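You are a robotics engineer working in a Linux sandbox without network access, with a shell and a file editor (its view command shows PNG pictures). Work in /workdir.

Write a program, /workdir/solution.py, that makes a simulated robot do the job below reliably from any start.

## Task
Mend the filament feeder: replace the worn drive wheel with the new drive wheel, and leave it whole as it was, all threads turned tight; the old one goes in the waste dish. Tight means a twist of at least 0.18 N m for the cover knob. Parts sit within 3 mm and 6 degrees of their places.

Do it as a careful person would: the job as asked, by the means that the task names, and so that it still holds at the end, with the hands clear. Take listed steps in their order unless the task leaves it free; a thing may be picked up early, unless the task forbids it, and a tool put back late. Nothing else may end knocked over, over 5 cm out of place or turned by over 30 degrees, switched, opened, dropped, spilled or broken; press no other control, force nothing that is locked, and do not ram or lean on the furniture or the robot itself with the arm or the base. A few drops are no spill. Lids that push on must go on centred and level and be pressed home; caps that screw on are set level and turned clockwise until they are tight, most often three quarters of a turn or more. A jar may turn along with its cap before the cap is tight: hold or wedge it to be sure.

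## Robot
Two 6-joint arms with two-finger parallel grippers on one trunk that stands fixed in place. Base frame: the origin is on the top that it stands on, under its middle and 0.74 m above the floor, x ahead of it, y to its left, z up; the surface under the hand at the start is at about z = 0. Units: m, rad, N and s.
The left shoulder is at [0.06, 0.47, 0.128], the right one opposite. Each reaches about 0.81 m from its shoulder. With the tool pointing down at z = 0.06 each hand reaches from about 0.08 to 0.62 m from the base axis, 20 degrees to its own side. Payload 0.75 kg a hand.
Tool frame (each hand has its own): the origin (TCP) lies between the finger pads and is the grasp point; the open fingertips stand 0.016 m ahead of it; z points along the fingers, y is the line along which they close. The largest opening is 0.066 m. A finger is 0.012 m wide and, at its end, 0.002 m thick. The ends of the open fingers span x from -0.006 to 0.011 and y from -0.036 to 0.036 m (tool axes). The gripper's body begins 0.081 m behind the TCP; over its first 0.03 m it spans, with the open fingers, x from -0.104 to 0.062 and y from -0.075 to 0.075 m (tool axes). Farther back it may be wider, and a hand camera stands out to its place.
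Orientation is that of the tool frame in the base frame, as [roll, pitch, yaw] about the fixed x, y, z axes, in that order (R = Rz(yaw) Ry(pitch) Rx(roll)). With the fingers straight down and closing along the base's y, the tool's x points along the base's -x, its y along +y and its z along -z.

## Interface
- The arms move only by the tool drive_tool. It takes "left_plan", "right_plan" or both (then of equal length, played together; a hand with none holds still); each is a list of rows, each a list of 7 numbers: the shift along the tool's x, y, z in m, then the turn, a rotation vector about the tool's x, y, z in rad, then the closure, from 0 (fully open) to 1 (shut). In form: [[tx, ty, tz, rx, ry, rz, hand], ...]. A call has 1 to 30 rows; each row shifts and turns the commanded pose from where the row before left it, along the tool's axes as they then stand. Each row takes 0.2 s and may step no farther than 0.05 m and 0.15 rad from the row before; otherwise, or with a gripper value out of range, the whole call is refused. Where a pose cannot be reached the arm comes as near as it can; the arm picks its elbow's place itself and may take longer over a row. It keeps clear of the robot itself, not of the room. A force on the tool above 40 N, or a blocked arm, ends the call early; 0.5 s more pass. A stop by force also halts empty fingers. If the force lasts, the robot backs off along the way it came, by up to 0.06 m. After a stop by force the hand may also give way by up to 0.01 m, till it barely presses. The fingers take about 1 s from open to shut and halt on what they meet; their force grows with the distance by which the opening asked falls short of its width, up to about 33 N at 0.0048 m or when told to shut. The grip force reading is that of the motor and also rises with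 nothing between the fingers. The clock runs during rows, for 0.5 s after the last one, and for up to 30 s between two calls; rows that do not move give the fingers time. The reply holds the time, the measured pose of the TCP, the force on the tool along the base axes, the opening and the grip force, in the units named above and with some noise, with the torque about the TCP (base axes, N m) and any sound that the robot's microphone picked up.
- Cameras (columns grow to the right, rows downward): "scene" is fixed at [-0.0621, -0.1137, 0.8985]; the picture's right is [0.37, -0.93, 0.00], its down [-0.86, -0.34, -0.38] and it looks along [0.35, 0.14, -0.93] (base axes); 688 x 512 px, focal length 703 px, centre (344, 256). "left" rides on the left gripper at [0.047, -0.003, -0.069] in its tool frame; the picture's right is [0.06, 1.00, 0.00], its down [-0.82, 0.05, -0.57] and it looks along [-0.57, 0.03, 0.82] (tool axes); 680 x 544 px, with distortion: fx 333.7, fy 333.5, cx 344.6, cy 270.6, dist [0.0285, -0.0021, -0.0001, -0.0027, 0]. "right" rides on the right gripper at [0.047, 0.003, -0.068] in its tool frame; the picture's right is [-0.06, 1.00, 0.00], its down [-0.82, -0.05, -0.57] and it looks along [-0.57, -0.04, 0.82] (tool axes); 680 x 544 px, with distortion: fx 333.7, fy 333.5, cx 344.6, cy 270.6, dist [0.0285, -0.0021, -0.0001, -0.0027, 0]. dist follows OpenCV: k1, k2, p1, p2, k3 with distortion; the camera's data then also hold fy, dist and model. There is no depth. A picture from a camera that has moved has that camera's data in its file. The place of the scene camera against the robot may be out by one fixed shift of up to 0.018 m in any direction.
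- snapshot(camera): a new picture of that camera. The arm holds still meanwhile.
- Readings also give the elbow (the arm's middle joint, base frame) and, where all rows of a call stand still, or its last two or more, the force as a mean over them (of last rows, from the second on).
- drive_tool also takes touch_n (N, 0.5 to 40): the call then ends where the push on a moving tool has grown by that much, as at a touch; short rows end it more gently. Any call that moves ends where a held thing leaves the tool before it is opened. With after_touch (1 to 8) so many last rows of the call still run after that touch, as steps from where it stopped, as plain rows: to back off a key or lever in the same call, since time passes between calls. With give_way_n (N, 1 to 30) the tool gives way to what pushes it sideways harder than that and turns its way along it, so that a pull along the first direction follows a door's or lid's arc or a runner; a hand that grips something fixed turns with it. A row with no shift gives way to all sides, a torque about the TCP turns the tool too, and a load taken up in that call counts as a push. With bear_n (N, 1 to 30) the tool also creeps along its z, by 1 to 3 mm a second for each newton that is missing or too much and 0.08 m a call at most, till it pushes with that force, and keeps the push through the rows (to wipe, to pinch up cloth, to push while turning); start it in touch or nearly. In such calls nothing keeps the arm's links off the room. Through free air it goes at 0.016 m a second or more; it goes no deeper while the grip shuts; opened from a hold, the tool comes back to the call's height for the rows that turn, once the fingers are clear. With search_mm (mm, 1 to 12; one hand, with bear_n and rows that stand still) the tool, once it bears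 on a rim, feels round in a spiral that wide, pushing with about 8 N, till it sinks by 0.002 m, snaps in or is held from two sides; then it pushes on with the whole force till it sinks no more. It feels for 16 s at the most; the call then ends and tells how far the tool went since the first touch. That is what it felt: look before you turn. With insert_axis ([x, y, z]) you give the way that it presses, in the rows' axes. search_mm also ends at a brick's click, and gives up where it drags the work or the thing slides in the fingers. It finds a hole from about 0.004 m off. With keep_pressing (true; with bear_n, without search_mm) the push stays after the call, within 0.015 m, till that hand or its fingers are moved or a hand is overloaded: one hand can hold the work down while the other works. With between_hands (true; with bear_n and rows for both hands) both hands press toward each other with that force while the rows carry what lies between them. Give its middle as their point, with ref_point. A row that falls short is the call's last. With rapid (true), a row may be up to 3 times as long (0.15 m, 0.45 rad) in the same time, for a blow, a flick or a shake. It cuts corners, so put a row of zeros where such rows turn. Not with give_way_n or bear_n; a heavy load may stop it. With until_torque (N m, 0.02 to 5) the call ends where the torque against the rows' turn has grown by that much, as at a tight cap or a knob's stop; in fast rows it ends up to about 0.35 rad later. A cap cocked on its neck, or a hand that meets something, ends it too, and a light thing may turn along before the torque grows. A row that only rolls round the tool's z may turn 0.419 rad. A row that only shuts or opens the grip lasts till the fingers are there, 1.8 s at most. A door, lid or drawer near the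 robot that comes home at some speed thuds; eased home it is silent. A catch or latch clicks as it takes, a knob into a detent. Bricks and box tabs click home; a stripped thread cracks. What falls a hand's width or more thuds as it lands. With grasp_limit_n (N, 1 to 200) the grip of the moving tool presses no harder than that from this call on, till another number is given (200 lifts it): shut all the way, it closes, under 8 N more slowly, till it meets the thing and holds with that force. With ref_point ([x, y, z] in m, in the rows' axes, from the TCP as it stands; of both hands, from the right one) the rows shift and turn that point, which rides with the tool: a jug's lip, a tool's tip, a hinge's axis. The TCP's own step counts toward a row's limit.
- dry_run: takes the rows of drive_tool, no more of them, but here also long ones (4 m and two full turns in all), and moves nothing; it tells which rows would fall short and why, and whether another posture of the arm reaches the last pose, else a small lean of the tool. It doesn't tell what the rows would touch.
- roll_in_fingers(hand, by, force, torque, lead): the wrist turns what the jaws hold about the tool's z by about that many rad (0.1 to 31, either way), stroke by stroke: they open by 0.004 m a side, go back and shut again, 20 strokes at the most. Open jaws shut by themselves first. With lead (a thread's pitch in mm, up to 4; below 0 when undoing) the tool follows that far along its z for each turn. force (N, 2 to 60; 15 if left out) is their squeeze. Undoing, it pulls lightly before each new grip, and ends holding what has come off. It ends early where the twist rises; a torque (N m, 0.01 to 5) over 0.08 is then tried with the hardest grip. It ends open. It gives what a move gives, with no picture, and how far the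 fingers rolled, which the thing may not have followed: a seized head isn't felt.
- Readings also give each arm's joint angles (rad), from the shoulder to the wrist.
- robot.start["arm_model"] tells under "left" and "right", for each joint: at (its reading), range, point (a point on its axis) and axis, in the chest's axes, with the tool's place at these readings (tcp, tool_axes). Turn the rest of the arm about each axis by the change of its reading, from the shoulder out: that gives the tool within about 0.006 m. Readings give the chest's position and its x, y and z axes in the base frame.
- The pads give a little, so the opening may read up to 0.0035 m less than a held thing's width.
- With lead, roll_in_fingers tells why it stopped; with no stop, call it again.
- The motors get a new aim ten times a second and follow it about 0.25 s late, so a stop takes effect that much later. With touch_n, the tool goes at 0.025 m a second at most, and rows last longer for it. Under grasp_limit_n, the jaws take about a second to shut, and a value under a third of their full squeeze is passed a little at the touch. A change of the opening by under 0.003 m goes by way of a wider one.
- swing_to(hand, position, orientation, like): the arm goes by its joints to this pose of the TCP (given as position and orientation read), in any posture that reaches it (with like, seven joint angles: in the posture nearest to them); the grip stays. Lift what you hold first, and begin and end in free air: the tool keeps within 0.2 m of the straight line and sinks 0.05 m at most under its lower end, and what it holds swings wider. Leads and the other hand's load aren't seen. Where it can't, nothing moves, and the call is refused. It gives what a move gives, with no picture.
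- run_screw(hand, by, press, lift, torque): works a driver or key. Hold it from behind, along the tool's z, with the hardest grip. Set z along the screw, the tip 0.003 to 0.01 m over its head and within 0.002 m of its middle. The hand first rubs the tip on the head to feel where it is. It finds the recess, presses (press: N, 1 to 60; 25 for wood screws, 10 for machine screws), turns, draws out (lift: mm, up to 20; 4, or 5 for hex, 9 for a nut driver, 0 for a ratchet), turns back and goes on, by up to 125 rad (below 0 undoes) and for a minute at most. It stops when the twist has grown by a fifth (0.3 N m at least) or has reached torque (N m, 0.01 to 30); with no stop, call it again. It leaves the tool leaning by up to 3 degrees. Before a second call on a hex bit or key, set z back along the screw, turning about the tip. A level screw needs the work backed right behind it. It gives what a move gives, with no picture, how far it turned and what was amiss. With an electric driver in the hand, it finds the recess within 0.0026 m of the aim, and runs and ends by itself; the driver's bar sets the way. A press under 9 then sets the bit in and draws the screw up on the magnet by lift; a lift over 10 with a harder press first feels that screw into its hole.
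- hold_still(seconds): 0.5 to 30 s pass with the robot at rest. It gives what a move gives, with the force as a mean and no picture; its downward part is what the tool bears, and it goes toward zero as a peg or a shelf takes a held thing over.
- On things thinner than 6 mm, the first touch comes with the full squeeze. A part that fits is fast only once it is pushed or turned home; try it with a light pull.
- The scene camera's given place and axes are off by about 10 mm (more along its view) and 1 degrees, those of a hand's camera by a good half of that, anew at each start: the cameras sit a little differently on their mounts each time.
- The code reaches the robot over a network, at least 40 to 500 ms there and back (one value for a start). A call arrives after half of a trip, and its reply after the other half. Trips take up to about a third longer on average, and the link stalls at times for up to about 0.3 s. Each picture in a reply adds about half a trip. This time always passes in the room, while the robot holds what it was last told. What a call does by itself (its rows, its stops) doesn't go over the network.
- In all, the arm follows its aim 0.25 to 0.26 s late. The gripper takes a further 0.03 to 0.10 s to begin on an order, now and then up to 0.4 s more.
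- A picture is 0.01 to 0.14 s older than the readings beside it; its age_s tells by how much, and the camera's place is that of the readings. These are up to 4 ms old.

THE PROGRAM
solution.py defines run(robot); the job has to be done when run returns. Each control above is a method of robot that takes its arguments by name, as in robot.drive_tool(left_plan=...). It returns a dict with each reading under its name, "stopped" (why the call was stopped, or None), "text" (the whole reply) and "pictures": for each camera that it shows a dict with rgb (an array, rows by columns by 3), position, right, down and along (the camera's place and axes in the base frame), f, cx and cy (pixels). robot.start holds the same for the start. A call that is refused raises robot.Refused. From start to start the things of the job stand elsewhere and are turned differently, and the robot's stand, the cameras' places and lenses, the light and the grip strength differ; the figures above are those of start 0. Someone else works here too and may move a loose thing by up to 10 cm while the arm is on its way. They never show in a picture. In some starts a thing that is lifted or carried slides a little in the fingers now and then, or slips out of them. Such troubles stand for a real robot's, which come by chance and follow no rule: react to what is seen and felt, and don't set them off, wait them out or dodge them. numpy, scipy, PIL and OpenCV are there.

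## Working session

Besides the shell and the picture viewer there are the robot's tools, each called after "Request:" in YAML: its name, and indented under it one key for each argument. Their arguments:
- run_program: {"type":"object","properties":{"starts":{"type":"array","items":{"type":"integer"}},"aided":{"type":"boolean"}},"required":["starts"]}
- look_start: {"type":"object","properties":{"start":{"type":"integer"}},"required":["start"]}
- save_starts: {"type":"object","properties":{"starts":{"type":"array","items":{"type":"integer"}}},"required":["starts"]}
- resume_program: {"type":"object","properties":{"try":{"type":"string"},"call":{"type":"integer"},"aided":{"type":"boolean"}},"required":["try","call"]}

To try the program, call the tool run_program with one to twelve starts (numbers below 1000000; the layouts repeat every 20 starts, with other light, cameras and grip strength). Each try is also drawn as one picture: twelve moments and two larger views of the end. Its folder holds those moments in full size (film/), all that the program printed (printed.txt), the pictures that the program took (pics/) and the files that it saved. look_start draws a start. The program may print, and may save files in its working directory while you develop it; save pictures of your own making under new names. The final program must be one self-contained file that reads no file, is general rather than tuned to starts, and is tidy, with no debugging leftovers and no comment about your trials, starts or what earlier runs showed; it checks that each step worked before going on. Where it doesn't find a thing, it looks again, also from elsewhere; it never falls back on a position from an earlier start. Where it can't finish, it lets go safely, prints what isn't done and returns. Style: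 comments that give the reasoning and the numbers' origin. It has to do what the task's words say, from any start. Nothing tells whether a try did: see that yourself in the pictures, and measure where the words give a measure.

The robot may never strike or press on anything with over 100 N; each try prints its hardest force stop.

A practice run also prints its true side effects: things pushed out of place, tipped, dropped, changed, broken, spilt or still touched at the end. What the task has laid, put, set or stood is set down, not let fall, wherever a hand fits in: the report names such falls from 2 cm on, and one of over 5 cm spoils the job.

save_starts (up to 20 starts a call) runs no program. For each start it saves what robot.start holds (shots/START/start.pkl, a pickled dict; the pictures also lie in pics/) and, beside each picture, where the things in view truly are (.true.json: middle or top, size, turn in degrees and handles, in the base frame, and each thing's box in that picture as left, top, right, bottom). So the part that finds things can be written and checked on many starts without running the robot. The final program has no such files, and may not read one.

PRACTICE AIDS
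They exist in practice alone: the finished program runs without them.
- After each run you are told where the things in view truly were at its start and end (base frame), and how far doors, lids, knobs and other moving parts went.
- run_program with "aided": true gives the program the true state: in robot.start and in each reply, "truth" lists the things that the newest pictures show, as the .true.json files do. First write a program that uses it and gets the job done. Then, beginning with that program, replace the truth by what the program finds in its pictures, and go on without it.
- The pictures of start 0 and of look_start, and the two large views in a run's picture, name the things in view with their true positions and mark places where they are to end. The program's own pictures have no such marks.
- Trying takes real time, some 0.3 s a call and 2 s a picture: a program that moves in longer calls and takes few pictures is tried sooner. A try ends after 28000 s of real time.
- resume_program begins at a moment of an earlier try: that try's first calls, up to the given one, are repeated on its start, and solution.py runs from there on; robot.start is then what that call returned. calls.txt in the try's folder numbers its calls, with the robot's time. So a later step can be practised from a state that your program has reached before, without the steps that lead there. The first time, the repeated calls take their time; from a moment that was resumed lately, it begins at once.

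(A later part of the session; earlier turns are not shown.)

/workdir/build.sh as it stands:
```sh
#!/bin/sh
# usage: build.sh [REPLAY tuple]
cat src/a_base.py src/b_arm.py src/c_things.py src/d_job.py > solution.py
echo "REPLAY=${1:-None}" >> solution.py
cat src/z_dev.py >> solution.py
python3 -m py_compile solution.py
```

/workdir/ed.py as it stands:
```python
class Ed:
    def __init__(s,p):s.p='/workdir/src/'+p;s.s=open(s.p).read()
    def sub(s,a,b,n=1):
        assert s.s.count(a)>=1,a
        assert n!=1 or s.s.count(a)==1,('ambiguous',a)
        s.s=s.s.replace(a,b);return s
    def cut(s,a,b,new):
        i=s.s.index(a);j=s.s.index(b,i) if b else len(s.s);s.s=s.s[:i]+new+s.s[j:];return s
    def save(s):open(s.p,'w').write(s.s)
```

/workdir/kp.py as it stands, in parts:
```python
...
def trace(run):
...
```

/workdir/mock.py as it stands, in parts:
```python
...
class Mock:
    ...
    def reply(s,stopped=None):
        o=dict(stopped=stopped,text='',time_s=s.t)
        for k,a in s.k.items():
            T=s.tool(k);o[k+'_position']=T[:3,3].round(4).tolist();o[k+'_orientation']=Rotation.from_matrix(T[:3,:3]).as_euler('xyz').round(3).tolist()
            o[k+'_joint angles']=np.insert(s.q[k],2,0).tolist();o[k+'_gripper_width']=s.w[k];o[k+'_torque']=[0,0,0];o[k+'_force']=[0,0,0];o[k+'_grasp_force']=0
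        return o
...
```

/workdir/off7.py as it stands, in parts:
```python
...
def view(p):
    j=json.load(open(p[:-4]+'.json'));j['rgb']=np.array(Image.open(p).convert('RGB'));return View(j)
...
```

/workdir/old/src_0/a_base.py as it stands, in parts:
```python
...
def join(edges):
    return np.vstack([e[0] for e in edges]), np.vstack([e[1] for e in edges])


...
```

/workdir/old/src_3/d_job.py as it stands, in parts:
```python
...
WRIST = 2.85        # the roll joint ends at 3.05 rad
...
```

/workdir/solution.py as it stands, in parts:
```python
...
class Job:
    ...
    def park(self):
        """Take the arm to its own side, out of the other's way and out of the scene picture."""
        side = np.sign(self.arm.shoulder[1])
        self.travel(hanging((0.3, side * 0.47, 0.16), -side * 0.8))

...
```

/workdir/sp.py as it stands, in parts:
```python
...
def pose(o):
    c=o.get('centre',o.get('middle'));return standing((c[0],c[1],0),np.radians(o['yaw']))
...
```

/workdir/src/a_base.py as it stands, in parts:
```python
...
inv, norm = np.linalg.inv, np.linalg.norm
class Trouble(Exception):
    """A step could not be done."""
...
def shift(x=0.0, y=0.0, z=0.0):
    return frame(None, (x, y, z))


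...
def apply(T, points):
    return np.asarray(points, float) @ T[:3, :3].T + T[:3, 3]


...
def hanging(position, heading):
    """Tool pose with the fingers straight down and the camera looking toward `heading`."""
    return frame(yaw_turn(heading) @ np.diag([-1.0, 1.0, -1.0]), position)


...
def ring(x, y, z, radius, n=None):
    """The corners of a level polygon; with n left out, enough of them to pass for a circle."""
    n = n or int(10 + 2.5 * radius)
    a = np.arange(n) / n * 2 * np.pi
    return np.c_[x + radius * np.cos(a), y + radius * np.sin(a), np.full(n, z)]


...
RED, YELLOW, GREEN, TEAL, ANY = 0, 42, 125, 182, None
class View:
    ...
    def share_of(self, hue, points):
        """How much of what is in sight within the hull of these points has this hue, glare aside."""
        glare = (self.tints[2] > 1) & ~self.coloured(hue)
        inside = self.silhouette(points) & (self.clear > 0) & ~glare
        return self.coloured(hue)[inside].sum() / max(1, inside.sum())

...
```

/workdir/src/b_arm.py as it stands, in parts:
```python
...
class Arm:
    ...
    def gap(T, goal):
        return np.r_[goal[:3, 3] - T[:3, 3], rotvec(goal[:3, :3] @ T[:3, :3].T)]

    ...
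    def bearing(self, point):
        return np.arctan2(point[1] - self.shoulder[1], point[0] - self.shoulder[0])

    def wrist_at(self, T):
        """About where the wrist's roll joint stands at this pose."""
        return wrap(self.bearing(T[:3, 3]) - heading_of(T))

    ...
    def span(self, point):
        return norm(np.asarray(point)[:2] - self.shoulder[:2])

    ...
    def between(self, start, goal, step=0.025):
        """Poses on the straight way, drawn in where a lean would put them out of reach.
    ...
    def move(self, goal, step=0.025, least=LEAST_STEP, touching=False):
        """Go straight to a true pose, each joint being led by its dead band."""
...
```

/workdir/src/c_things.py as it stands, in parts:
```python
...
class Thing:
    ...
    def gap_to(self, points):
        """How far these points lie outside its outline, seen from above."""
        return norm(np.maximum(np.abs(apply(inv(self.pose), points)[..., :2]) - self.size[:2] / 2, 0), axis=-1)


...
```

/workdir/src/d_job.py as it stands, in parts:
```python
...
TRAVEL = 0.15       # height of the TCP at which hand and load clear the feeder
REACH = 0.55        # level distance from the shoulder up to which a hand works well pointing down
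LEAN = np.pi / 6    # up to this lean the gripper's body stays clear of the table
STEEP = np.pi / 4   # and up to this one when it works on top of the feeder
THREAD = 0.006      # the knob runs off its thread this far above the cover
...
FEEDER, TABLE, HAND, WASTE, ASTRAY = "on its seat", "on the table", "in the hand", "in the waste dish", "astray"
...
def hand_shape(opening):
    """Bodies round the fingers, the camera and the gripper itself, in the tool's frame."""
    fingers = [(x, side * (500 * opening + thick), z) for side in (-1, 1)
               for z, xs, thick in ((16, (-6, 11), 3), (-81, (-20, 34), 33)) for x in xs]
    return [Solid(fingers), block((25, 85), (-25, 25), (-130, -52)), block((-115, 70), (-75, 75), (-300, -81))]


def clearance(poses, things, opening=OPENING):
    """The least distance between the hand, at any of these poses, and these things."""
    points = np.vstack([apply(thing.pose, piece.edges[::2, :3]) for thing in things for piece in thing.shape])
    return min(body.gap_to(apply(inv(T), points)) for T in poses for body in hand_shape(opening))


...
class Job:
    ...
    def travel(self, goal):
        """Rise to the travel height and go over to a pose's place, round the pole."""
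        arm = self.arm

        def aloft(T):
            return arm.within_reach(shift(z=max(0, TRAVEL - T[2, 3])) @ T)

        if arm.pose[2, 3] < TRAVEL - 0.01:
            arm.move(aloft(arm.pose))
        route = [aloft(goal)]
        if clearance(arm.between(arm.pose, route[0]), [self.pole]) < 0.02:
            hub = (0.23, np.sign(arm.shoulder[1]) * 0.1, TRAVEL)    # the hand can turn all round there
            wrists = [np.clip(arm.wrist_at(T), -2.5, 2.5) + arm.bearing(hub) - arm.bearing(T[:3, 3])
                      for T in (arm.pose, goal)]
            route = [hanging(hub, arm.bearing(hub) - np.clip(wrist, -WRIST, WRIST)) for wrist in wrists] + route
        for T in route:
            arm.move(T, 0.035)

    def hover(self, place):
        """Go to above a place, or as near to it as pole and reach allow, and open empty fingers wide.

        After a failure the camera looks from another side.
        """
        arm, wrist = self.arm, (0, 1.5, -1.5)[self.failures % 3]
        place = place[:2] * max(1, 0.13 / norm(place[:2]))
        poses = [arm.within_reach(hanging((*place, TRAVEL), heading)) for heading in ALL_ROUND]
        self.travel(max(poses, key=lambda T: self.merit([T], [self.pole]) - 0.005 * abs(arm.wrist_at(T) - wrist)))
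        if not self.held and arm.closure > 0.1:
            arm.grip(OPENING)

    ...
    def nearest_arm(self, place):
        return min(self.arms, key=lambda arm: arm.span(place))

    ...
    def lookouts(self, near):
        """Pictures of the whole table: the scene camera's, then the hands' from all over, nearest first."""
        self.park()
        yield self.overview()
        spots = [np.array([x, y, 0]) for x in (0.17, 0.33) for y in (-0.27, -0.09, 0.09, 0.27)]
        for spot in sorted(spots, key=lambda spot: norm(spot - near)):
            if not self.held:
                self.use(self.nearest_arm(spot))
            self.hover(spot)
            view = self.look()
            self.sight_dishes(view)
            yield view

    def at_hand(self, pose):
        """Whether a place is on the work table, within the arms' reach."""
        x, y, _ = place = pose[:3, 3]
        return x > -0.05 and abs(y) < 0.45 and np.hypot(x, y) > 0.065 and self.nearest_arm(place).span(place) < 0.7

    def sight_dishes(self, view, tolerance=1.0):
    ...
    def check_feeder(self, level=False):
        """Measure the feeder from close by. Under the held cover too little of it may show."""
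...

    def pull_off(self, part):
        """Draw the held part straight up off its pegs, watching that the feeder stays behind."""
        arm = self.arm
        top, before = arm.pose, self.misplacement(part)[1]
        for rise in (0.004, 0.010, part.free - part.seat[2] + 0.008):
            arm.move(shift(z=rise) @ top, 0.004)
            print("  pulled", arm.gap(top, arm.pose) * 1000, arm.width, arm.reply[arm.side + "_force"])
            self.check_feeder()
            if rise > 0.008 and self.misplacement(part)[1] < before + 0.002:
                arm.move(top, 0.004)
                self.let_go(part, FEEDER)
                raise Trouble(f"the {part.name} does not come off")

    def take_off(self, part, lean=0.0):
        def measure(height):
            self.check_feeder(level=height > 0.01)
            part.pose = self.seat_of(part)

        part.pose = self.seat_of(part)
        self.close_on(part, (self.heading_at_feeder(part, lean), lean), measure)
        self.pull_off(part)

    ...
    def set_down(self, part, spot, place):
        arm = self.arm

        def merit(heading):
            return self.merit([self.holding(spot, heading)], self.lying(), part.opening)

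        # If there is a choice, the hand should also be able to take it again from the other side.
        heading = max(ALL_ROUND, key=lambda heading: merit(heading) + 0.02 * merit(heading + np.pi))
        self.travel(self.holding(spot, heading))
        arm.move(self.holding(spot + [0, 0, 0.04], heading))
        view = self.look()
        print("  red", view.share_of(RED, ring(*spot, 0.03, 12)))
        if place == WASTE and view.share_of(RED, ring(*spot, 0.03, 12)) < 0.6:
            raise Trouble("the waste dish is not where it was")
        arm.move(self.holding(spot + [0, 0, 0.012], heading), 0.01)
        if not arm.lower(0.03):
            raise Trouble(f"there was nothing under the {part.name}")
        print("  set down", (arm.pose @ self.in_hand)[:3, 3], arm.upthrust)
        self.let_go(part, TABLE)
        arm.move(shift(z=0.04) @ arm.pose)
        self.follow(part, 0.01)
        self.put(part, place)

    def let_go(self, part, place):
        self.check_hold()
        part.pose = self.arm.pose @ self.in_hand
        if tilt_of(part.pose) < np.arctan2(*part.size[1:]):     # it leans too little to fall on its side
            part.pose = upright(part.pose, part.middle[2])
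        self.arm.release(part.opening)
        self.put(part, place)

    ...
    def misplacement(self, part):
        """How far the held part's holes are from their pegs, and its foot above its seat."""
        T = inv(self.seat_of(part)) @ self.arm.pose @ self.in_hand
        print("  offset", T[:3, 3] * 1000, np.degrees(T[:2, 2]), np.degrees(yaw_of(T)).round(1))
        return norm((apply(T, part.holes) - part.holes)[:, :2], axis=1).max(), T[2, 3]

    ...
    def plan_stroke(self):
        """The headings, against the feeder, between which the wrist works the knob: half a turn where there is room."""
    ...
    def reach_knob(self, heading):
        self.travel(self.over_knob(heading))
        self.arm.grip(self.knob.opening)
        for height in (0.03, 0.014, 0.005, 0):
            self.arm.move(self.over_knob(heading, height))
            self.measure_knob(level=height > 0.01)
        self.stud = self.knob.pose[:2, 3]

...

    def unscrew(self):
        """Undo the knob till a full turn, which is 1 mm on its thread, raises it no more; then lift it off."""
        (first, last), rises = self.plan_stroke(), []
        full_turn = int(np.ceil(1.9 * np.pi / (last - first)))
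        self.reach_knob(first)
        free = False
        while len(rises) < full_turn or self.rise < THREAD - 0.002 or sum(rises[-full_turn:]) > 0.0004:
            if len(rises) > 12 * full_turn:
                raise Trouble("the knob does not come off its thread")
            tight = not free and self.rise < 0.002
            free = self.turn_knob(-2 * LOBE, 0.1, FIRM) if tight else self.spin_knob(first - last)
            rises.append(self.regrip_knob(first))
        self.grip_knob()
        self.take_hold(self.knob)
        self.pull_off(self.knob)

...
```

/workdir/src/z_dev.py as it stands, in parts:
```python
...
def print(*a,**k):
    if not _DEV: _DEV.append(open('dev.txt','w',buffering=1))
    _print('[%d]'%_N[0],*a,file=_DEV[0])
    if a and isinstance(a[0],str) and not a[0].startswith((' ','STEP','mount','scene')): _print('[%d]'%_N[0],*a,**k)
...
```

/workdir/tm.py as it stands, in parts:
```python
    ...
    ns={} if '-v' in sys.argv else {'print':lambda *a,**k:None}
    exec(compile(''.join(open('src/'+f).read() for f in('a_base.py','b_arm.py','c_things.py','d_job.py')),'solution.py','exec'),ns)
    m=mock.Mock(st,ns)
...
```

View /workdir/my/a.png

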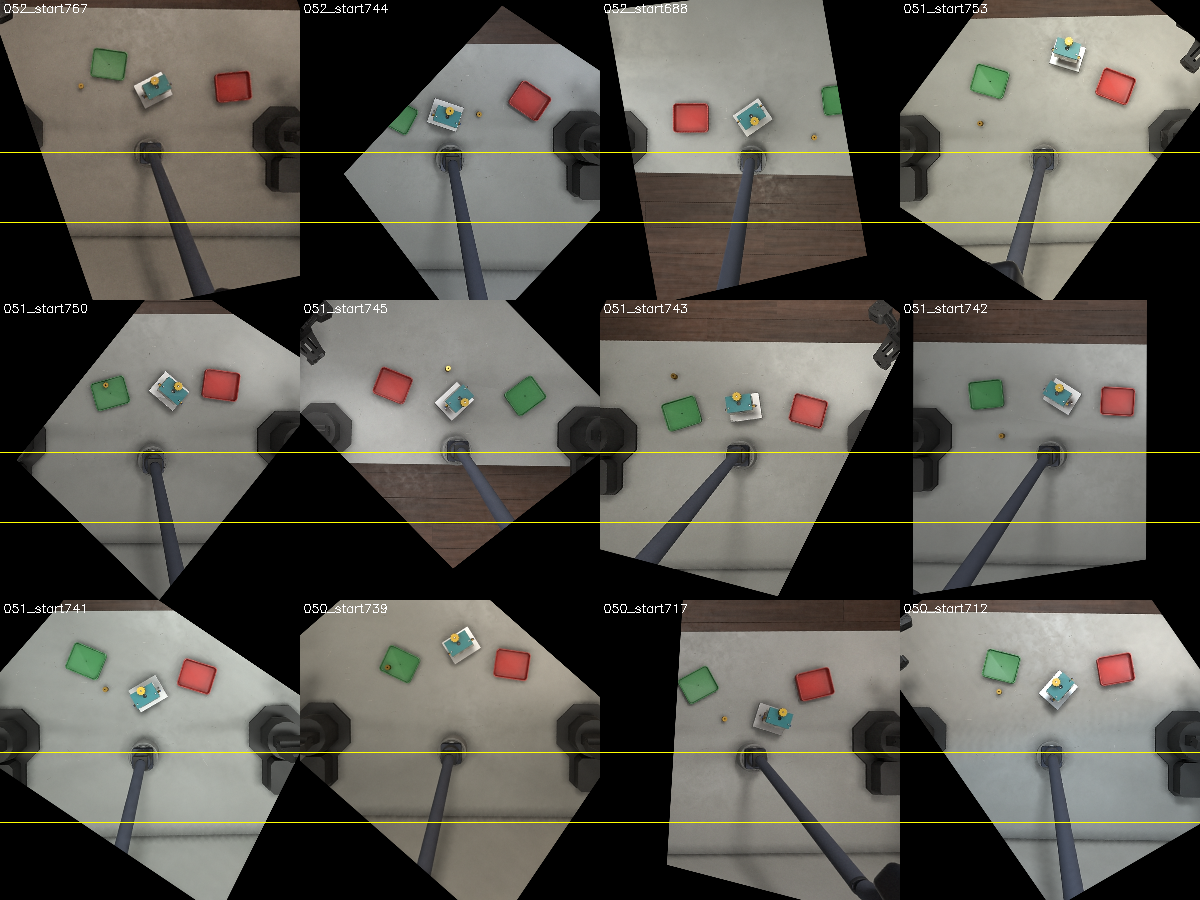

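```bash
cd /workdir; cp -r src old/src_15; cat > /tmp/e.py <<'EOF'
import sys; sys.path.insert(0,'/workdir')
from ed import Ed
e=Ed('d_job.py')
e.sub('''LEAN = np.pi / 6 ''','''BACK = -0.22        # a wall may stand this far behind the trunk
LEAN = np.pi / 6 ''')
e.sub('''    """The least distance between the hand, at any of these poses, and these things."""
''','''    """The least distance between the hand, at any of these poses, and these things or the wall."""
''')
e.sub('''    return min(body.gap_to(apply(inv(T), points)) for T in poses for body in hand_shape(opening))
''','''    return min(min(body.gap_to(apply(inv(T), points)), apply(T, body.corners)[:, 0].min() - BACK)
               for T in poses for body in hand_shape(opening))
''')
e.cut('''        route = [aloft(goal)]
''','''    def hover(self''','''        def hub(T):
            """A place ahead of the pole, or beside it, where the hand can turn all round; with this pose's heading."""
            x, y = (0.23, 0.1) if T[0, 3] > 0.02 else (-0.04, 0.26)
            place = x, np.sign(arm.shoulder[1]) * y, TRAVEL
            wrist = np.clip(arm.wrist_at(T), -2.5, 2.5) + arm.bearing(place) - arm.bearing(T[:3, 3])
            return hanging(place, arm.bearing(place) - np.clip(wrist, -WRIST, WRIST))

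        if arm.pose[2, 3] < TRAVEL - 0.01:
            arm.move(aloft(arm.pose))
        route = [aloft(goal)]
        if clearance(arm.between(arm.pose, route[0]), [self.pole]) < 0.02:
            route = [hub(arm.pose), hub(goal)] + route
        for T in route:
            arm.move(T, 0.035)

''')
e.sub('''        if arm.pose[2, 3] < TRAVEL - 0.01:
            arm.move(aloft(arm.pose))
        def hub''','''        def hub''')
e.sub('''        for spot in sorted(spots, key=lambda spot: norm(spot - near)):
''','''        if not self.held:       # behind the pole only the arm of that side can go
            spots += [np.array([-0.04, y, 0]) for y in (-0.22, 0.22)]
        for spot in sorted(spots, key=lambda spot: norm(spot - near)):
''')
e.sub('''        x, y, _ = place = pose[:3, 3]
        return x > -0.05 and abs(y) < 0.45 and np.hypot(x, y) > 0.065 and self.nearest_arm(place).span(place) < 0.7
''','''        x, y = place = pose[:2, 3]
        return x > BACK + 0.07 and abs(y) < 0.45 and norm(place) > 0.065 and self.nearest_arm(place).span(place) < 0.7
''')
e.cut('''    def pull_off(self''','''    def take_off(self''','''    def pull_off(self, part):
        """Draw the held part straight up off its pegs, watching that the feeder stays behind."""
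        arm = self.arm
        top, before = arm.pose, self.misplacement(part)[1]
        for rise in (0.004, 0.010, part.free - part.seat[2] + 0.008):
            arm.move(shift(z=rise) @ top, 0.004)
            print("  pulled", arm.gap(top, arm.pose) * 1000, arm.width, arm.reply[arm.side + "_force"])
            laden = arm.upthrust < -11.5    # friction alone reads as up to 9 N, with the feeder's weight as 18
            if not laden:
                self.check_feeder()
            if laden or rise > 0.008 and self.misplacement(part)[1] < before + 0.002:
                arm.move(top, 0.004)
                self.let_go(part, FEEDER)
                raise Trouble(f"the {part.name} does not come off")

''')
e.sub('''        if place == WASTE and view.share_of(RED, ring(*spot, 0.03, 12)) < 0.6:
''','''        if place == WASTE and view.share_of(RED, ring(*spot, 0.03, 12)) < 0.6:
            self.waste.pose = None
''')
e.cut('''    def unscrew(self''','''            tight = not free''','''    def unscrew(self):
        """Undo the knob till it rises no more, and lift it off.

        A turn and a half is 1.5 mm on its thread, and successive looks differ by up to 0.6 mm by themselves.
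        """
        (first, last), rises = self.plan_stroke(), []
        strokes = int(np.ceil(2.9 * np.pi / (last - first)))
        self.reach_knob(first)
        free = False
        while len(rises) < strokes or self.rise < THREAD - 0.002 or sum(rises[-strokes:]) > 0.0007:
            if len(rises) > 8 * strokes:
                raise Trouble("the knob does not come off its thread")
''')
e.save()
EOF
python3 /tmp/e.py; diff old/src_15/d_job.py src/d_job.py; ./build.sh; python3 tm.py 3 8 19; sed -n 1,60p tm.py
```

```text
6a7
> BACK = -0.22        # a wall may stand this far behind the trunk
34c35
<     """The least distance between the hand, at any of these poses, and these things."""
---
>     """The least distance between the hand, at any of these poses, and these things or the wall."""
36c37,38
<     return min(body.gap_to(apply(inv(T), points)) for T in poses for body in hand_shape(opening))
---
>     return min(min(body.gap_to(apply(inv(T), points)), apply(T, body.corners)[:, 0].min() - BACK)
>                for T in poses for body in hand_shape(opening))
113a116,122
>         def hub(T):
>             """A place ahead of the pole, or beside it, where the hand can turn all round; with this pose's heading."""
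>             x, y = (0.23, 0.1) if T[0, 3] > 0.02 else (-0.04, 0.26)
>             place = x, np.sign(arm.shoulder[1]) * y, TRAVEL
>             wrist = np.clip(arm.wrist_at(T), -2.5, 2.5) + arm.bearing(place) - arm.bearing(T[:3, 3])
>             return hanging(place, arm.bearing(place) - np.clip(wrist, -WRIST, WRIST))
> 
118,121c127
<             hub = (0.23, np.sign(arm.shoulder[1]) * 0.1, TRAVEL)    # the hand can turn all round there
<             wrists = [np.clip(arm.wrist_at(T), -2.5, 2.5) + arm.bearing(hub) - arm.bearing(T[:3, 3])
<                       for T in (arm.pose, goal)]
<             route = [hanging(hub, arm.bearing(hub) - np.clip(wrist, -WRIST, WRIST)) for wrist in wrists] + route
---
>             route = [hub(arm.pose), hub(goal)] + route
180a187,188
>         if not self.held:       # behind the pole only the arm of that side can go
>             spots += [np.array([-0.04, y, 0]) for y in (-0.22, 0.22)]
191,192c199,200
<         x, y, _ = place = pose[:3, 3]
<         return x > -0.05 and abs(y) < 0.45 and np.hypot(x, y) > 0.065 and self.nearest_arm(place).span(place) < 0.7
---
>         x, y = place = pose[:2, 3]
>         return x > BACK + 0.07 and abs(y) < 0.45 and norm(place) > 0.065 and self.nearest_arm(place).span(place) < 0.7
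512,513c520,523
<             self.check_feeder()
<             if rise > 0.008 and self.misplacement(part)[1] < before + 0.002:
---
>             laden = arm.upthrust < -11.5    # friction alone reads as up to 9 N, with the feeder's weight as 18
>             if not laden:
>                 self.check_feeder()
>             if laden or rise > 0.008 and self.misplacement(part)[1] < before + 0.002:
585a596
>             self.waste.pose = None
756c767,770
<         """Undo the knob till a full turn, which is 1 mm on its thread, raises it no more; then lift it off."""
---
>         """Undo the knob till it rises no more, and lift it off.
> 
>         A turn and a half is 1.5 mm on its thread, and successive looks differ by up to 0.6 mm by themselves.
>         """
758c772
<         full_turn = int(np.ceil(1.9 * np.pi / (last - first)))
---
>         strokes = int(np.ceil(2.9 * np.pi / (last - first)))
761,762c775,776
<         while len(rises) < full_turn or self.rise < THREAD - 0.002 or sum(rises[-full_turn:]) > 0.0004:
<             if len(rises) > 12 * full_turn:
---
>         while len(rises) < strokes or self.rise < THREAD - 0.002 or sum(rises[-strokes:]) > 0.0007:
>             if len(rises) > 8 * strokes:
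3 calls 451 time 650 turns 6.0 {'new': [-1.0, -0.0, 60.0], 'cover': [-0.0, 0.0, 78.0], 'knob': [0.0, -20.0, 86.0]} worn [ 3. -0.  4.] pole 0.019 []
8 calls 554 time 776 turns 6.0 {'new': [0.0, -1.0, 60.0], 'cover': [0.0, -0.0, 78.0], 'knob': [0.0, -20.0, 86.0]} worn [-0. -2.  4.] pole 0.001 []
19 calls 480 time 693 turns 6.0 {'new': [0.0, 0.0, 60.0], 'cover': [0.0, -1.0, 78.0], 'knob': [-0.0, -20.0, 86.0]} worn [1. 2. 4.] pole 0.038 []
import sys,mock,numpy as np,traceback
np.set_printoptions(precision=4,suppress=True,linewidth=160)
for st in map(int,[a for a in sys.argv[1:] if a.isdigit()]):
    ns={} if '-v' in sys.argv else {'print':lambda *a,**k:None}
    exec(compile(''.join(open('src/'+f).read() for f in('a_base.py','b_arm.py','c_things.py','d_job.py')),'solution.py','exec'),ns)
    m=mock.Mock(st,ns)
    for a in sys.argv[1:]:
        if '=' in a:exec(a,dict(ns,E=m.events))
    try:ns['run'](m)
    except Exception:traceback.print_exc()
    F=np.linalg.inv(m.W['feeder']);J=ns['Job'](m)
    print(st,'calls',m.n,'time %.0f'%m.t,'turns %.1f'%m.turns,{k:((F@m.W[k])[:3,3]*1000).round().tolist() for k in('new','cover','knob')},'worn',((np.linalg.inv(m.W['waste'])@m.W['worn'])[:3,3]*1000).round(),'pole %.3f'%ns['clearance']([t[2] for t in m.trace[::2]],[J.pole]),m.warn[:3],flush=True)
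    if '-p' in sys.argv:
        c=[(ns['clearance']([t[2]],[J.pole]),t) for t in m.trace]
        last=None
        for v,t in c:
            if v<0.015 and t[0]!=last: last=t[0];print('   call',t[0],t[1],'%.3f'%min(a for a,b in c if b[0]==t[0]),t[2][:3,3],np.degrees(ns['heading_of'](t[2])).round())
```

```bash
cd /workdir; grep -n "def \|events" mock.py | head -40; cat > tm2.py <<'EOF'
import sys,mock,numpy as np,traceback
from multiprocessing import Pool
np.set_printoptions(precision=3,suppress=True,linewidth=160)
def one(a):
    st,x,y=a;out=[]
    ns={'print':lambda *a,**k:out.append(a[0]) if str(a[0])[0]!=' ' else 0}
    exec(compile(''.join(open('src/'+f).read() for f in('a_base.py','b_arm.py','c_things.py','d_job.py')),'solution.py','exec'),ns)
    m=mock.Mock(st,ns);m.W['new'][:3,3]=[x,y,0]
    try:ns['run'](m)
    except Exception:traceback.print_exc()
    J=ns['Job'](m)
    return a,m.n,out,'clear %.3f'%ns['clearance']([t[2] for t in m.trace[::2]],[J.pole]),m.warn[:2]
for r in Pool(4).map(one,[(3,-.125,.196),(3,-.14,-.1),(19,-.12,.0),(19,-.06,.09),(2,-.1,-.3),(2,0,.09),(3,-.145,.3),(19,-.02,-.2)]):print(*r)
EOF
python3 tm2.py
```

```text
5:    def __init__(s,start,ns):
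16:        s.rng=np.random.default_rng(start);s.hold={};s.turns=6.;s.cam=None;s.events={};s.warn=[]
18:        def vi(v,p):v0(v,p);v.cam=s.cam
22:    def share_of(s,v,hue,P):
26:    def tool(s,k):return s.k[k].forward(s.q[k])[0]
27:    def match(s,view,Ts,shape,span,spread,least=0):
29:    def match1(s,view,T,shape,span):
38:    def patches(s,view,hue,z,hidden=False):
47:    def reply(s,stopped=None):
53:    def floor(s,n,p):
60:    def drive_tool(s,left_plan=None,right_plan=None,**kw):
94:                    e=s.events.get(('slip',m))
96:                        del s.events['slip',m];s.hold.pop(k);s.w[k]=0;s.W[m]=e(s.W[m]);stop='it left the tool'
99:            for key in list(s.events):
101:                    D=s.events.pop(key)
105:    def snapshot(s,camera):
(3, -0.125, 0.196) 444 ['Trouble: the knob is not on its stud.', 'Done.'] clear 0.014 []
(3, -0.14, -0.1) 483 ['Trouble: the knob is not on its stud.', 'Trouble: there was nothing under the cover.', 'Trouble: there was nothing under the knob.', 'Done.'] clear -0.000 []
(19, -0.12, 0.0) 465 ['Trouble: the knob is not on its stud.', 'Trouble: the knob was not found.', 'Trouble: the knob was not found.', 'Trouble: the knob was not found.', 'Trouble: the knob was not found.', 'Trouble: the knob was not found.', 'Giving up: the knob was not found.', 'Not done: the worn wheel is not in the waste dish; the new wheel is not on its seat; the knob is not on its seat; the knob has not been tightened.'] clear -0.013 []
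(19, -0.06, 0.09) 430 ['Trouble: the knob is not on its stud.', 'Trouble: the knob was not found.', 'Trouble: the knob was not found.', 'Trouble: the knob was not found.', 'Trouble: the knob was not found.', 'Trouble: the knob was not found.', 'Giving up: the knob was not found.', 'Not done: the worn wheel is not in the waste dish; the new wheel is not on its seat; the knob is not on its seat; the knob has not been tightened.'] clear 0.016 []
(2, -0.1, -0.3) 434 ['Trouble: the knob is not on its stud.', 'Done.'] clear 0.022 []
(2, 0, 0.09) 483 ['Trouble: the knob is not on its stud.', 'Trouble: there was nothing under the new wheel.', 'Trouble: there was nothing under the knob.', 'Done.'] clear 0.003 []
(3, -0.145, 0.3) 483 ['Trouble: the knob is not on its stud.', 'Trouble: there was nothing under the knob.', 'Done.'] clear -0.005 []
(19, -0.02, -0.2) 453 ['Trouble: the knob is not on its stud.', 'Done.'] clear 0.029 []
```

```bash
cd /workdir; sed -n 1,115p mock.py; python3 tm.py 3 -v | grep -n "seated knob\|Trouble\|Done" | head -40
```

```text
"""Toy stand-in for the robot: dead bands, limits, stub perception, grasp/contact/thread book-keeping."""
import pickle,json,glob,numpy as np
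class Mock:
    class Refused(Exception): pass
    def __init__(s,start,ns):
        s.ns=ns;globals().update({k:v for k,v in ns.items() if not k.startswith('__') and k!='print'})
        s.start=pickle.load(open(f'/workdir/shots/{start}/start.pkl','rb'))
        T={o['name']:o for o in json.load(open(glob.glob(f'/workdir/shots/{start}/pics/*scene*.true.json')[0]))['things']}
        P=lambda n:standing((*T[n]['centre'][:2],T[n]['foot_top_z'][0]),np.radians(T[n]['yaw']))
        F=P('filament feeder')
        s.W=dict(feeder=F,worn=F@shift(z=.0603),new=P('new drive wheel'),cover=F@shift(z=.078),knob=F@shift(0,-.0204,.086),waste=P('waste dish'),spares=P('spares dish'))
        s.G=dict(worn=(.02,.0175,.0603),new=(.02,.0175,.0603),cover=(.0175,.0516,.078),knob=(.0215,.0254,.086))
        s.k={side:Arm(s,side) for side in('left','right')}
        s.q={k:a.q.copy() for k,a in s.k.items()};s.c={k:a.q.copy() for k,a in s.k.items()}
        s.T={k:a.reading.copy() for k,a in s.k.items()};s.w={k:.066 for k in s.k};s.t=0;s.n=0;s.trace=[]
        s.rng=np.random.default_rng(start);s.hold={};s.turns=6.;s.cam=None;s.events={};s.warn=[]
        v0=View.__init__
        def vi(v,p):v0(v,p);v.cam=s.cam
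        View.__init__=vi
        View.share_of=lambda v,hue,P:s.share_of(v,hue,P)
        ns['match']=s.match;ns['patches']=s.patches;Arm.find_mount=lambda a:(a.stated_mount,1.)
    def share_of(s,v,hue,P):
        if hue==RED: return 1.
        p=apply(v.cam@inv(v.pose),P.mean(0));n=min(s.G,key=lambda n:norm(apply(s.W[n],(0,0,.006))-p))
        return float(n in('new','knob'))
    def tool(s,k):return s.k[k].forward(s.q[k])[0]
    def match(s,view,Ts,shape,span,spread,least=0):
        return best_of(s.match1(view,T,shape,span) for T in Ts[:12])
    def match1(s,view,T,shape,span):
        C=view.cam;T0=T;T=inv(view.pose)@T;G=C@T;kind={'waste':len(shape)==1,'feeder':len(shape)>10,'cover':len(shape)==5,'knob':len(shape)==4,'worn':len(shape)==2,'new':len(shape)==2}
        for n in kind:
            if kind[n] and norm(s.W[n][:2,3]-G[:2,3])<span*1.4+.006 and abs(s.W[n][2,3]-G[2,3])<.015 and s.W[n][2,:3]@G[2,:3]>.9:
                W=s.W[n].copy()
                if n=='waste' and (inv(W)@G)[0,0]<0:W=W@standing((0,0,0),np.pi)
                if n in('worn','new'):W=W@standing((0,0,0),yaw_of(inv(W)@G))
                return view.pose@inv(C)@W@twist(s.rng.normal(size=6)*[1e-4,1e-4,2e-4,2e-3,2e-3,2e-3]),.9
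        return T0,.3
    def patches(s,view,hue,z,hidden=False):
        camera=view.pose;cam=view.cam
        L={RED:[('waste',.121,.101)],GREEN:[('spares',.121,.101)],TEAL:[('cover',.082,.053)],YELLOW:[('knob',.028,.026),('new',.02,.018)],ANY:[('worn',.02,.018),('new',.02,.018)]}[hue]
        out=[]
        for n,a,b in L:
            p=apply(inv(cam),s.W[n][:3,3])
            if p[2]>0 and np.all(np.abs(view.pixel(p)-view.centre)<view.centre) and view.clear[view.index(view.pixel(p))] or n in('cover','knob') and cam[2,3]>.5:
                q=apply(camera,p);out.append((standing((*q[:2]+s.rng.normal(size=2)*.001,0),yaw_of(s.W[n])+np.pi*s.rng.integers(2)),a,b))
        return out
    def reply(s,stopped=None):
        o=dict(stopped=stopped,text='',time_s=s.t)
        for k,a in s.k.items():
            T=s.tool(k);o[k+'_position']=T[:3,3].round(4).tolist();o[k+'_orientation']=Rotation.from_matrix(T[:3,:3]).as_euler('xyz').round(3).tolist()
            o[k+'_joint angles']=np.insert(s.q[k],2,0).tolist();o[k+'_gripper_width']=s.w[k];o[k+'_torque']=[0,0,0];o[k+'_force']=[0,0,0];o[k+'_grasp_force']=0
        return o
    def floor(s,n,p):
        l=apply(inv(s.W['feeder']),p)-([0,-.0204,0] if n=='knob' else 0)
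        if norm(l[:2])<.002:return s.G[n][2]+(max(0,6-s.turns)*.001 if n=='knob' else 0)
        if norm(l[:2])<.012:return .077 if n in('new','worn') else .0995
        for d,z in(('waste',.004),('spares',.006)):
            if np.all(np.abs(apply(inv(s.W[d]),p)[:2])<[.06,.05]):return z
        return 0
    def drive_tool(s,left_plan=None,right_plan=None,**kw):
        s.n+=1;n=0;stop=None
        for k,rows in(('left',left_plan),('right',right_plan)):
            if rows is None: continue
            a=s.k[k];assert 1<=len(rows)<=30;n=len(rows)
            lim=np.array(s.start['arm_model'][k]['range'])[JOINTS]
            for r in rows:
                r=np.array(r,float);assert np.linalg.norm(r[:3])<=.05 and 0<=r[6]<=1
                assert np.linalg.norm(r[3:6])<=(.419 if not r[:5].any() else .15),r
                s.T[k]=s.T[k]@twist(r[:6]);s.c[k]=a.inverse(s.T[k],s.c[k])
                if np.any(s.c[k]<lim[:,0]) or np.any(s.c[k]>lim[:,1]): s.warn.append(('joint limit',s.n,k,s.c[k].round(2)))
                band=DEAD_BAND*(1+.04*s.rng.normal(size=6))
                s.q[k]=np.clip(s.q[k],s.c[k]-band,s.c[k]+band);T=s.tool(k);want=.066*(1-r[6])
                if k in s.hold and want>s.w[k]:
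                    m,H=s.hold.pop(k);f=s.floor(m,s.W[m][:3,3])
                    if s.W[m][2,3]>f+.002:s.warn.append(('fell',s.n,m,s.W[m][2,3]-f))
                    s.W[m]=standing((*s.W[m][:2,3],f),yaw_of(s.W[m]))
                if k not in s.hold:
                    s.w[k]=want
                    for m,(h,w,_) in s.G.items():
                        if want<w and norm(apply(s.W[m],(0,0,h-.016))-apply(T,(0,0,.016)))<(.009 if m=='cover' else .005):s.hold[k]=(m,inv(T)@s.W[m]);s.w[k]=w
                else:
                    m,H=s.hold[k];p=(T@H)[:3,3];f=s.floor(m,p)
                    if m=='knob' and .085<f<.093 and (s.turns>0 or (p[2]<f+.001 and r[5]>.1 and not r[:5].any())):
                        s.turns=max(0,s.turns+r[5]/2/np.pi)
                        if s.turns>6:
                            s.turns=6
                            if 'until_torque' in kw and r[5]>0:stop='torque'
                        if s.turns>0 and p[2]>f+.003:s.warn.append(('feeder lifted by the knob',s.n))
                        s.W[m]=standing(apply(s.W['feeder'],(0,-.0204,s.floor(m,p))),yaw_of(T@H))
                        if r[5]:s.hold[k]=(m,inv(T)@s.W[m])
                    else:
                        if p[2]<f and s.W[m][2,3]>f-.003:s.q[k]=a.inverse(shift(z=f-p[2])@T,s.q[k])
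                        s.W[m]=s.tool(k)@H
                    e=s.events.get(('slip',m))
                    if e and p[2]>.1 and f==0:
                        del s.events['slip',m];s.hold.pop(k);s.w[k]=0;s.W[m]=e(s.W[m]);stop='it left the tool'
                s.trace.append((s.n,k,s.tool(k),s.w[k]))
                if stop:s.T[k]=s.tool(k);s.c[k]=s.q[k].copy();break
            for key in list(s.events):
                if key[0]=='move' and key[1] not in [h[0] for h in s.hold.values()] and s.W[key[1]][2,3]<.01 and .1<s.tool(k)[2,3] and norm(s.tool(k)[:2,3]-s.W[key[1]][:2,3])<.03:
                    D=s.events.pop(key)
                    for m in([key[1]]+[m for m in s.G if s.W[m][2,3]>.05 and key[1]=='feeder']):s.W[m]=shift(*D)@s.W[m]
        s.t+=.2*n+.8
        return s.reply(stop)
    def snapshot(s,camera):
        s.n+=1;s.t+=.4;p=s.start['pictures'][camera]
        s.cam=s.tool(camera)@s.k[camera].stated_mount if camera!='scene' else shift(.01,-.012)@View(p).pose
        return dict(pictures={camera:p},text='')
7:  seated knob 0.90 [0.2151 0.1723 0.3831] [-0.0421 -0.0049] -0.1
9:  seated knob 0.90 [ 0.526   0.0948 -0.0404] [0.35   0.2149] -0.1
11:  seated knob 0.90 [-0.322   0.2613  0.292 ] [-0.0043  0.1199] -0.2
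13:  seated knob 0.90 [ 0.2228  0.1312 -0.026 ] [ 0.2082 -0.1361] 0.4
18:  seated knob 0.90 [0.1414 0.2889 0.5829] [ 0.214  -0.0106] 71.9
23:  seated knob 0.90 [-0.0941 -0.0978  0.8426] [ 0.0649 -0.0356] -108.5
28:  seated knob 0.90 [-0.0107  0.144   1.0169] [0.2002 0.0447] 71.1
33:  seated knob 0.90 [ 0.0403 -0.5476  1.2416] [0.0476 0.1536] -109.0
38:  seated knob 0.90 [0.3868 0.3267 2.1544] [0.0015 0.2171] 70.3
43:  seated knob 0.90 [-0.1834 -0.2976  2.3402] [0.0708 0.1352] -109.9
48:  seated knob 0.90 [0.2402 0.0189 3.1117] [0.1193 0.0354] 70.1
53:  seated knob 0.90 [-0.2978  0.0248  3.4153] [0.1219 0.0936] -110.6
58:  seated knob 0.90 [0.2782 0.1745 4.313 ] [0.1971 0.0132] 69.3
63:  seated knob 0.90 [ 0.3378 -0.6117  4.9321] [ 0.0504 -0.0432] -111.1
68:  seated knob 0.90 [-0.1849 -0.1354  4.8823] [ 0.3112 -0.1561] 68.7
73:  seated knob 0.90 [0.121  0.0578 6.2939] [0.3283 0.0431] -111.6
78:  seated knob 0.90 [-0.6131 -0.6141  6.1318] [0.1313 0.0317] 67.9
83:  seated knob 0.90 [ 1.7568 -0.8365 13.1929] [0.1102 0.1179] -112.4
84:Trouble: the knob is not on its stud.
92:  seated knob 0.90 [ 2.2432 -0.5611 13.6499] [-0.0412 -0.1556] -112.0
225:Trouble: there was nothing under the cover.
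263:Trouble: there was nothing under the knob.
272:  seated knob 0.90 [-0.003  -0.4394  6.0526] [ 0.2422 -0.0805] -95.9
274:  seated knob 0.90 [-0.7937 -0.5422  5.7252] [-0.1219  0.2351] -96.1
276:  seated knob 0.90 [-0.078  -0.4234  6.2121] [0.1188 0.0639] -96.1
278:  seated knob 0.90 [-0.1472  0.0349  6.1022] [0.1999 0.3678] -96.1
280:  seated knob 0.90 [-0.6099 -0.276   6.078 ] [ 0.0828 -0.0037] -96.2
285:  seated knob 0.90 [-0.0992  0.2963  5.0891] [0.0092 0.1142] 84.2
290:  seated knob 0.90 [-0.1691  0.173   4.8464] [ 0.2122 -0.0535] -95.9
295:  seated knob 0.90 [-0.3427  0.0431  4.3583] [-0.137   0.2698] 84.6
300:  seated knob 0.90 [-0.2257 -0.0802  3.7432] [0.1521 0.2705] -95.3
305:  seated knob 0.90 [-0.0318 -0.1587  3.3727] [-0.122  -0.0961] 85.4
310:  seated knob 0.90 [-0.1962  0.1224  2.7221] [0.0912 0.1907] -94.6
315:  seated knob 0.90 [-0.0013 -0.1742  2.5377] [-0.1024  0.1178] 86.2
320:  seated knob 0.90 [-0.2224  0.2129  2.5633] [-0.0173  0.0627] -93.5
325:  seated knob 0.90 [-0.2241  0.0167  1.3978] [ 0.0614 -0.0231] 86.5
330:  seated knob 0.90 [ 0.0391 -0.1619  1.5875] [-0.0281  0.0727] -93.0
335:  seated knob 0.90 [-0.0398 -0.0304  0.227 ] [0.177  0.0286] 87.2
340:  seated knob 0.90 [ 0.1281 -0.0498 -0.063 ] [-0.2058  0.3306] -92.4
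345:  seated knob 0.90 [0.2694 0.1024 0.1444] [ 0.0718 -0.1888] -93.5
```

```bash
cd /workdir; sed -i 's/if norm(l\[:2\])<.002:return/if norm(l[:2])<.006:return/' mock.py; python3 - <<'EOF'
s=open('tm2.py').read()
s=s.replace("return a,m.n,out,","c=[(round(ns['clearance']([t[2]],[J.pole]),3),t[0],t[2][:3,3].round(2).tolist()) for t in m.trace if t[2][0,3]<.1]\n    return a,m.n,out,min(c),")
open('tm2.py','w').write(s)
EOF
python3 tm2.py; python3 tm.py 3 8 19
```

```text
(3, -0.125, 0.196) 438 ['Done.'] (np.float64(0.013), 224, [-0.13, 0.2, 0.15]) clear 0.013 []
(3, -0.14, -0.1) 467 ['Done.'] (np.float64(-0.0), 219, [-0.14, -0.1, 0.15]) clear -0.000 []
(19, -0.12, 0.0) 500 ['Done.'] (np.float64(-0.012), 253, [-0.1, 0.1, 0.15]) clear -0.012 []
(19, -0.06, 0.09) 509 ['Done.'] (np.float64(0.006), 265, [-0.06, 0.09, 0.02]) clear 0.006 []
(2, -0.1, -0.3) 448 ['Trouble: the knob is not on its stud.', 'Done.'] (np.float64(0.023), 249, [0.08, -0.14, 0.15]) clear 0.023 []
(2, 0, 0.09) 495 ['Trouble: the knob is not on its stud.', 'Trouble: the knob is not on its stud.', 'Done.'] (np.float64(0.003), 248, [-0.0, 0.09, 0.02]) clear 0.003 []
(3, -0.145, 0.3) 482 ['Trouble: the knob is not on its stud.', 'Done.'] (np.float64(-0.005), 220, [-0.14, 0.3, 0.15]) clear -0.005 []
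(19, -0.02, -0.2) 440 ['Done.'] (np.float64(0.038), 221, [0.07, -0.2, 0.15]) clear 0.038 []
3 calls 432 time 635 turns 6.0 {'new': [-1.0, -0.0, 60.0], 'cover': [2.0, -1.0, 78.0], 'knob': [0.0, -20.0, 86.0]} worn [-1. -0.  4.] pole 0.019 []
8 calls 555 time 773 turns 6.0 {'new': [-2.0, 3.0, 60.0], 'cover': [-1.0, 1.0, 78.0], 'knob': [0.0, -20.0, 86.0]} worn [1. 2. 4.] pole 0.001 []
19 calls 475 time 685 turns 6.0 {'new': [2.0, -2.0, 60.0], 'cover': [1.0, -2.0, 78.0], 'knob': [-0.0, -20.0, 86.0]} worn [-1. -0.  4.] pole 0.071 []
```

```bash
cd /workdir; cat > early_test.py <<'EOF'

_rg=Job.regrip_knob
def _r(self,heading):
    r=_rg(self,heading)
    return 0 if not hasattr(self,'pulled') and self.rise>0.0027 else r
Job.regrip_knob=_r
_po=Job.pull_off
def _p(self,part):
    self.pulled=True
    return _po(self,part)
Job.pull_off=_p
_pa=Job.put_aside
def _q(self,part,arms):
    _pa(self,part,arms);self.park();raise SystemExit
Job.put_aside=_q
EOF
./build.sh; cat early_test.py >> solution.py
```

```text
(no output)
```

Request:
run_program:
  starts: [744,779,768,773,765,777]
  aided: true

```text
start 744: the program ran to its end; ended at 362 s after 180 calls; force stops 0; side effects: none; picture: runs/053_start744/film.png
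truly, at the start (base frame, m): filament feeder middle [0.148, 0.016, 0.05], turned 72.0 degrees; new drive wheel middle [0.15, -0.103, 0.008], turned 180.0 degrees; feeder cover middle [0.149, 0.015, 0.082], turned 72.0 degrees; cover knob middle [0.167, 0.009, 0.092], turned 72.0 degrees; worn drive wheel middle [0.148, 0.016, 0.068], turned 72.0 degrees; waste top [0.199, -0.28, 0.004], turned 56.0 degrees; waste dish middle [0.199, -0.28, 0.011], turned 56.0 degrees; spares dish middle [0.144, 0.183, 0.007], turned 62.0 degrees
truly, at the end (base frame, m): filament feeder middle [0.148, 0.016, 0.05], turned 72.0 degrees; new drive wheel middle [0.15, -0.103, 0.008], turned 180.0 degrees; feeder cover middle [0.149, 0.015, 0.082], turned 72.0 degrees; cover knob middle [0.29, -0.022, 0.007], turned -173.0 degrees; worn drive wheel middle [0.148, 0.016, 0.068], turned 72.0 degrees; waste top [0.199, -0.28, 0.004], turned 56.0 degrees; waste dish middle [0.199, -0.28, 0.011], turned 56.0 degrees; green wiping cloth middle [0.244, -0.782, 0.023], its own corners [[0.283, -0.887, 0.002], [0.279, -0.799, 0.001], [0.179, -0.703, 0.001], [0.272, -0.828, 0.024]], 18% lying open; spares dish middle [0.144, 0.183, 0.007], turned 62.0 degrees
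[93] Trouble: the knob does not come off.

start 779: the program ran to its end; ended at 316 s after 191 calls; force stops 0; side effects: none; picture: runs/053_start779/film.png
truly, at the start (base frame, m): filament feeder middle [0.367, -0.028, 0.05], turned 122.0 degrees; new drive wheel middle [0.289, 0.228, 0.014], turned -78.0 degrees; feeder cover middle [0.368, -0.028, 0.082], turned 122.0 degrees; cover knob middle [0.385, -0.017, 0.092], turned 122.0 degrees; worn drive wheel middle [0.367, -0.028, 0.068], turned 122.0 degrees; waste top [0.3, -0.206, 0.004], turned 82.0 degrees; waste dish middle [0.3, -0.206, 0.011], turned 82.0 degrees; spares dish middle [0.3, 0.188, 0.007], turned 64.0 degrees
truly, at the end (base frame, m): filament feeder middle [0.367, -0.028, 0.05], turned 123.0 degrees; new drive wheel middle [0.289, 0.228, 0.014], turned -78.0 degrees; feeder cover middle [0.368, -0.027, 0.082], turned 123.0 degrees; cover knob middle [0.201, -0.145, 0.007], turned -141.0 degrees; worn drive wheel middle [0.367, -0.028, 0.068], turned 123.0 degrees; waste top [0.3, -0.206, 0.004], turned 82.0 degrees; waste dish middle [0.3, -0.206, 0.011], turned 82.0 degrees; spares dish middle [0.3, 0.188, 0.007], turned 64.0 degrees
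[108] Trouble: the knob does not come off.

start 768: the program ran to its end; ended at 443 s after 258 calls; force stops 0; side effects: none; picture: runs/053_start768/film.png
truly, at the start (base frame, m): filament feeder middle [0.145, 0.0, 0.05], turned -55.0 degrees; new drive wheel middle [0.079, -0.213, 0.008], turned -143.0 degrees; feeder cover middle [0.144, 0.0, 0.082], turned -55.0 degrees; cover knob middle [0.128, -0.012, 0.092], turned -55.0 degrees; worn drive wheel middle [0.145, 0.0, 0.068], turned -55.0 degrees; waste top [0.141, 0.213, 0.004], turned -89.0 degrees; spares dish middle [0.212, -0.3, 0.007], turned -83.0 degrees; waste dish middle [0.141, 0.213, 0.011], turned -89.0 degrees
truly, at the end (base frame, m): filament feeder middle [0.138, -0.004, 0.05], turned -49.0 degrees; new drive wheel middle [0.079, -0.213, 0.008], turned -143.0 degrees; feeder cover middle [0.137, -0.004, 0.082], turned -49.0 degrees; cover knob middle [0.198, -0.14, 0.007], turned 24.0 degrees; worn drive wheel middle [0.138, -0.004, 0.068], turned -49.0 degrees; waste top [0.141, 0.213, 0.004], turned -89.0 degrees; spares dish middle [0.212, -0.3, 0.007], turned -83.0 degrees; green wiping cloth middle [0.106, 0.682, 0.023], its own corners [[0.067, 0.787, 0.002], [0.071, 0.699, 0.001], [0.171, 0.603, 0.001], [0.078, 0.728, 0.024]], 18% lying open; waste dish middle [0.141, 0.213, 0.011], turned -89.0 degrees
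[144] Trouble: the knob does not come off.

start 773: the program ran to its end; ended at 303 s after 176 calls; force stops 0; side effects: none; picture: runs/053_start773/film.png
truly, at the start (base frame, m): filament feeder middle [0.36, -0.088, 0.05], turned 72.0 degrees; new drive wheel middle [0.128, 0.223, 0.008], turned 152.0 degrees; feeder cover middle [0.361, -0.088, 0.082], turned 72.0 degrees; cover knob middle [0.379, -0.094, 0.092], turned 72.0 degrees; worn drive wheel middle [0.36, -0.088, 0.068], turned 72.0 degrees; waste top [0.247, -0.253, 0.004], turned 68.0 degrees; waste dish middle [0.247, -0.253, 0.011], turned 68.0 degrees; spares dish middle [0.276, 0.187, 0.007], turned 73.0 degrees
truly, at the end (base frame, m): filament feeder middle [0.369, -0.093, 0.05], turned 74.0 degrees; new drive wheel middle [0.128, 0.223, 0.008], turned 152.0 degrees; feeder cover middle [0.37, -0.093, 0.082], turned 74.0 degrees; cover knob middle [0.363, -0.252, 0.007], turned 156.0 degrees; worn drive wheel middle [0.37, -0.093, 0.068], turned 74.0 degrees; waste top [0.247, -0.253, 0.004], turned 68.0 degrees; waste dish middle [0.247, -0.253, 0.011], turned 68.0 degrees; spares dish middle [0.276, 0.187, 0.007], turned 73.0 degrees
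[96] Trouble: the knob does not come off.

start 765: the program ran to its end; ended at 316 s after 201 calls; force stops 0; side effects: none; picture: runs/053_start765/film.png
truly, at the start (base frame, m): filament feeder middle [0.173, 0.004, 0.05], turned -46.0 degrees; new drive wheel middle [0.289, 0.028, 0.008], turned -51.0 degrees; feeder cover middle [0.172, 0.003, 0.082], turned -46.0 degrees; cover knob middle [0.158, -0.01, 0.092], turned -46.0 degrees; worn drive wheel middle [0.173, 0.004, 0.068], turned -46.0 degrees; waste top [0.226, 0.223, 0.004], turned -111.0 degrees; waste dish middle [0.226, 0.223, 0.011], turned -111.0 degrees; spares dish middle [0.197, -0.247, 0.007], turned -53.0 degrees
truly, at the end (base frame, m): filament feeder middle [0.167, -0.004, 0.05], turned -46.0 degrees; new drive wheel middle [0.289, 0.028, 0.008], turned -51.0 degrees; feeder cover middle [0.167, -0.004, 0.082], turned -46.0 degrees; cover knob middle [0.249, -0.13, 0.007], turned 31.0 degrees; worn drive wheel middle [0.167, -0.004, 0.068], turned -45.0 degrees; waste top [0.226, 0.223, 0.004], turned -111.0 degrees; cloth tray middle [0.388, 0.675, 0.013], turned -90.0 degrees; spares dish middle [0.197, -0.247, 0.007], turned -53.0 degrees; waste dish middle [0.226, 0.223, 0.011], turned -111.0 degrees
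[101] Trouble: the knob does not come off.

start 777: the program ran to its end; ended at 279 s after 181 calls; force stops 0; side effects: none; picture: runs/053_start777/film.png
truly, at the start (base frame, m): filament feeder middle [0.136, -0.071, 0.05], turned 72.0 degrees; new drive wheel middle [0.137, 0.093, 0.008], turned 44.0 degrees; feeder cover middle [0.137, -0.072, 0.082], turned 72.0 degrees; cover knob middle [0.155, -0.078, 0.092], turned 72.0 degrees; waste top [0.258, -0.227, 0.004], turned 103.0 degrees; spares dish middle [0.259, 0.185, 0.007], turned 118.0 degrees; waste dish middle [0.258, -0.227, 0.011], turned 103.0 degrees
truly, at the end (base frame, m): filament feeder middle [0.143, -0.074, 0.05], turned 72.0 degrees; new drive wheel middle [0.137, 0.093, 0.008], turned 44.0 degrees; feeder cover middle [0.143, -0.074, 0.082], turned 72.0 degrees; cover knob middle [0.29, -0.105, 0.007], turned -141.0 degrees; worn drive wheel middle [0.143, -0.074, 0.068], turned 72.0 degrees; waste top [0.258, -0.227, 0.004], turned 103.0 degrees; waste dish middle [0.258, -0.227, 0.011], turned 103.0 degrees; spares dish middle [0.259, 0.185, 0.007], turned 118.0 degrees; green wiping cloth middle [0.294, -0.782, 0.023], its own corners [[0.333, -0.887, 0.002], [0.329, -0.799, 0.001], [0.229, -0.703, 0.001], [0.322, -0.828, 0.024]], 18% lying open
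[103] Trouble: the knob does not come off.
```

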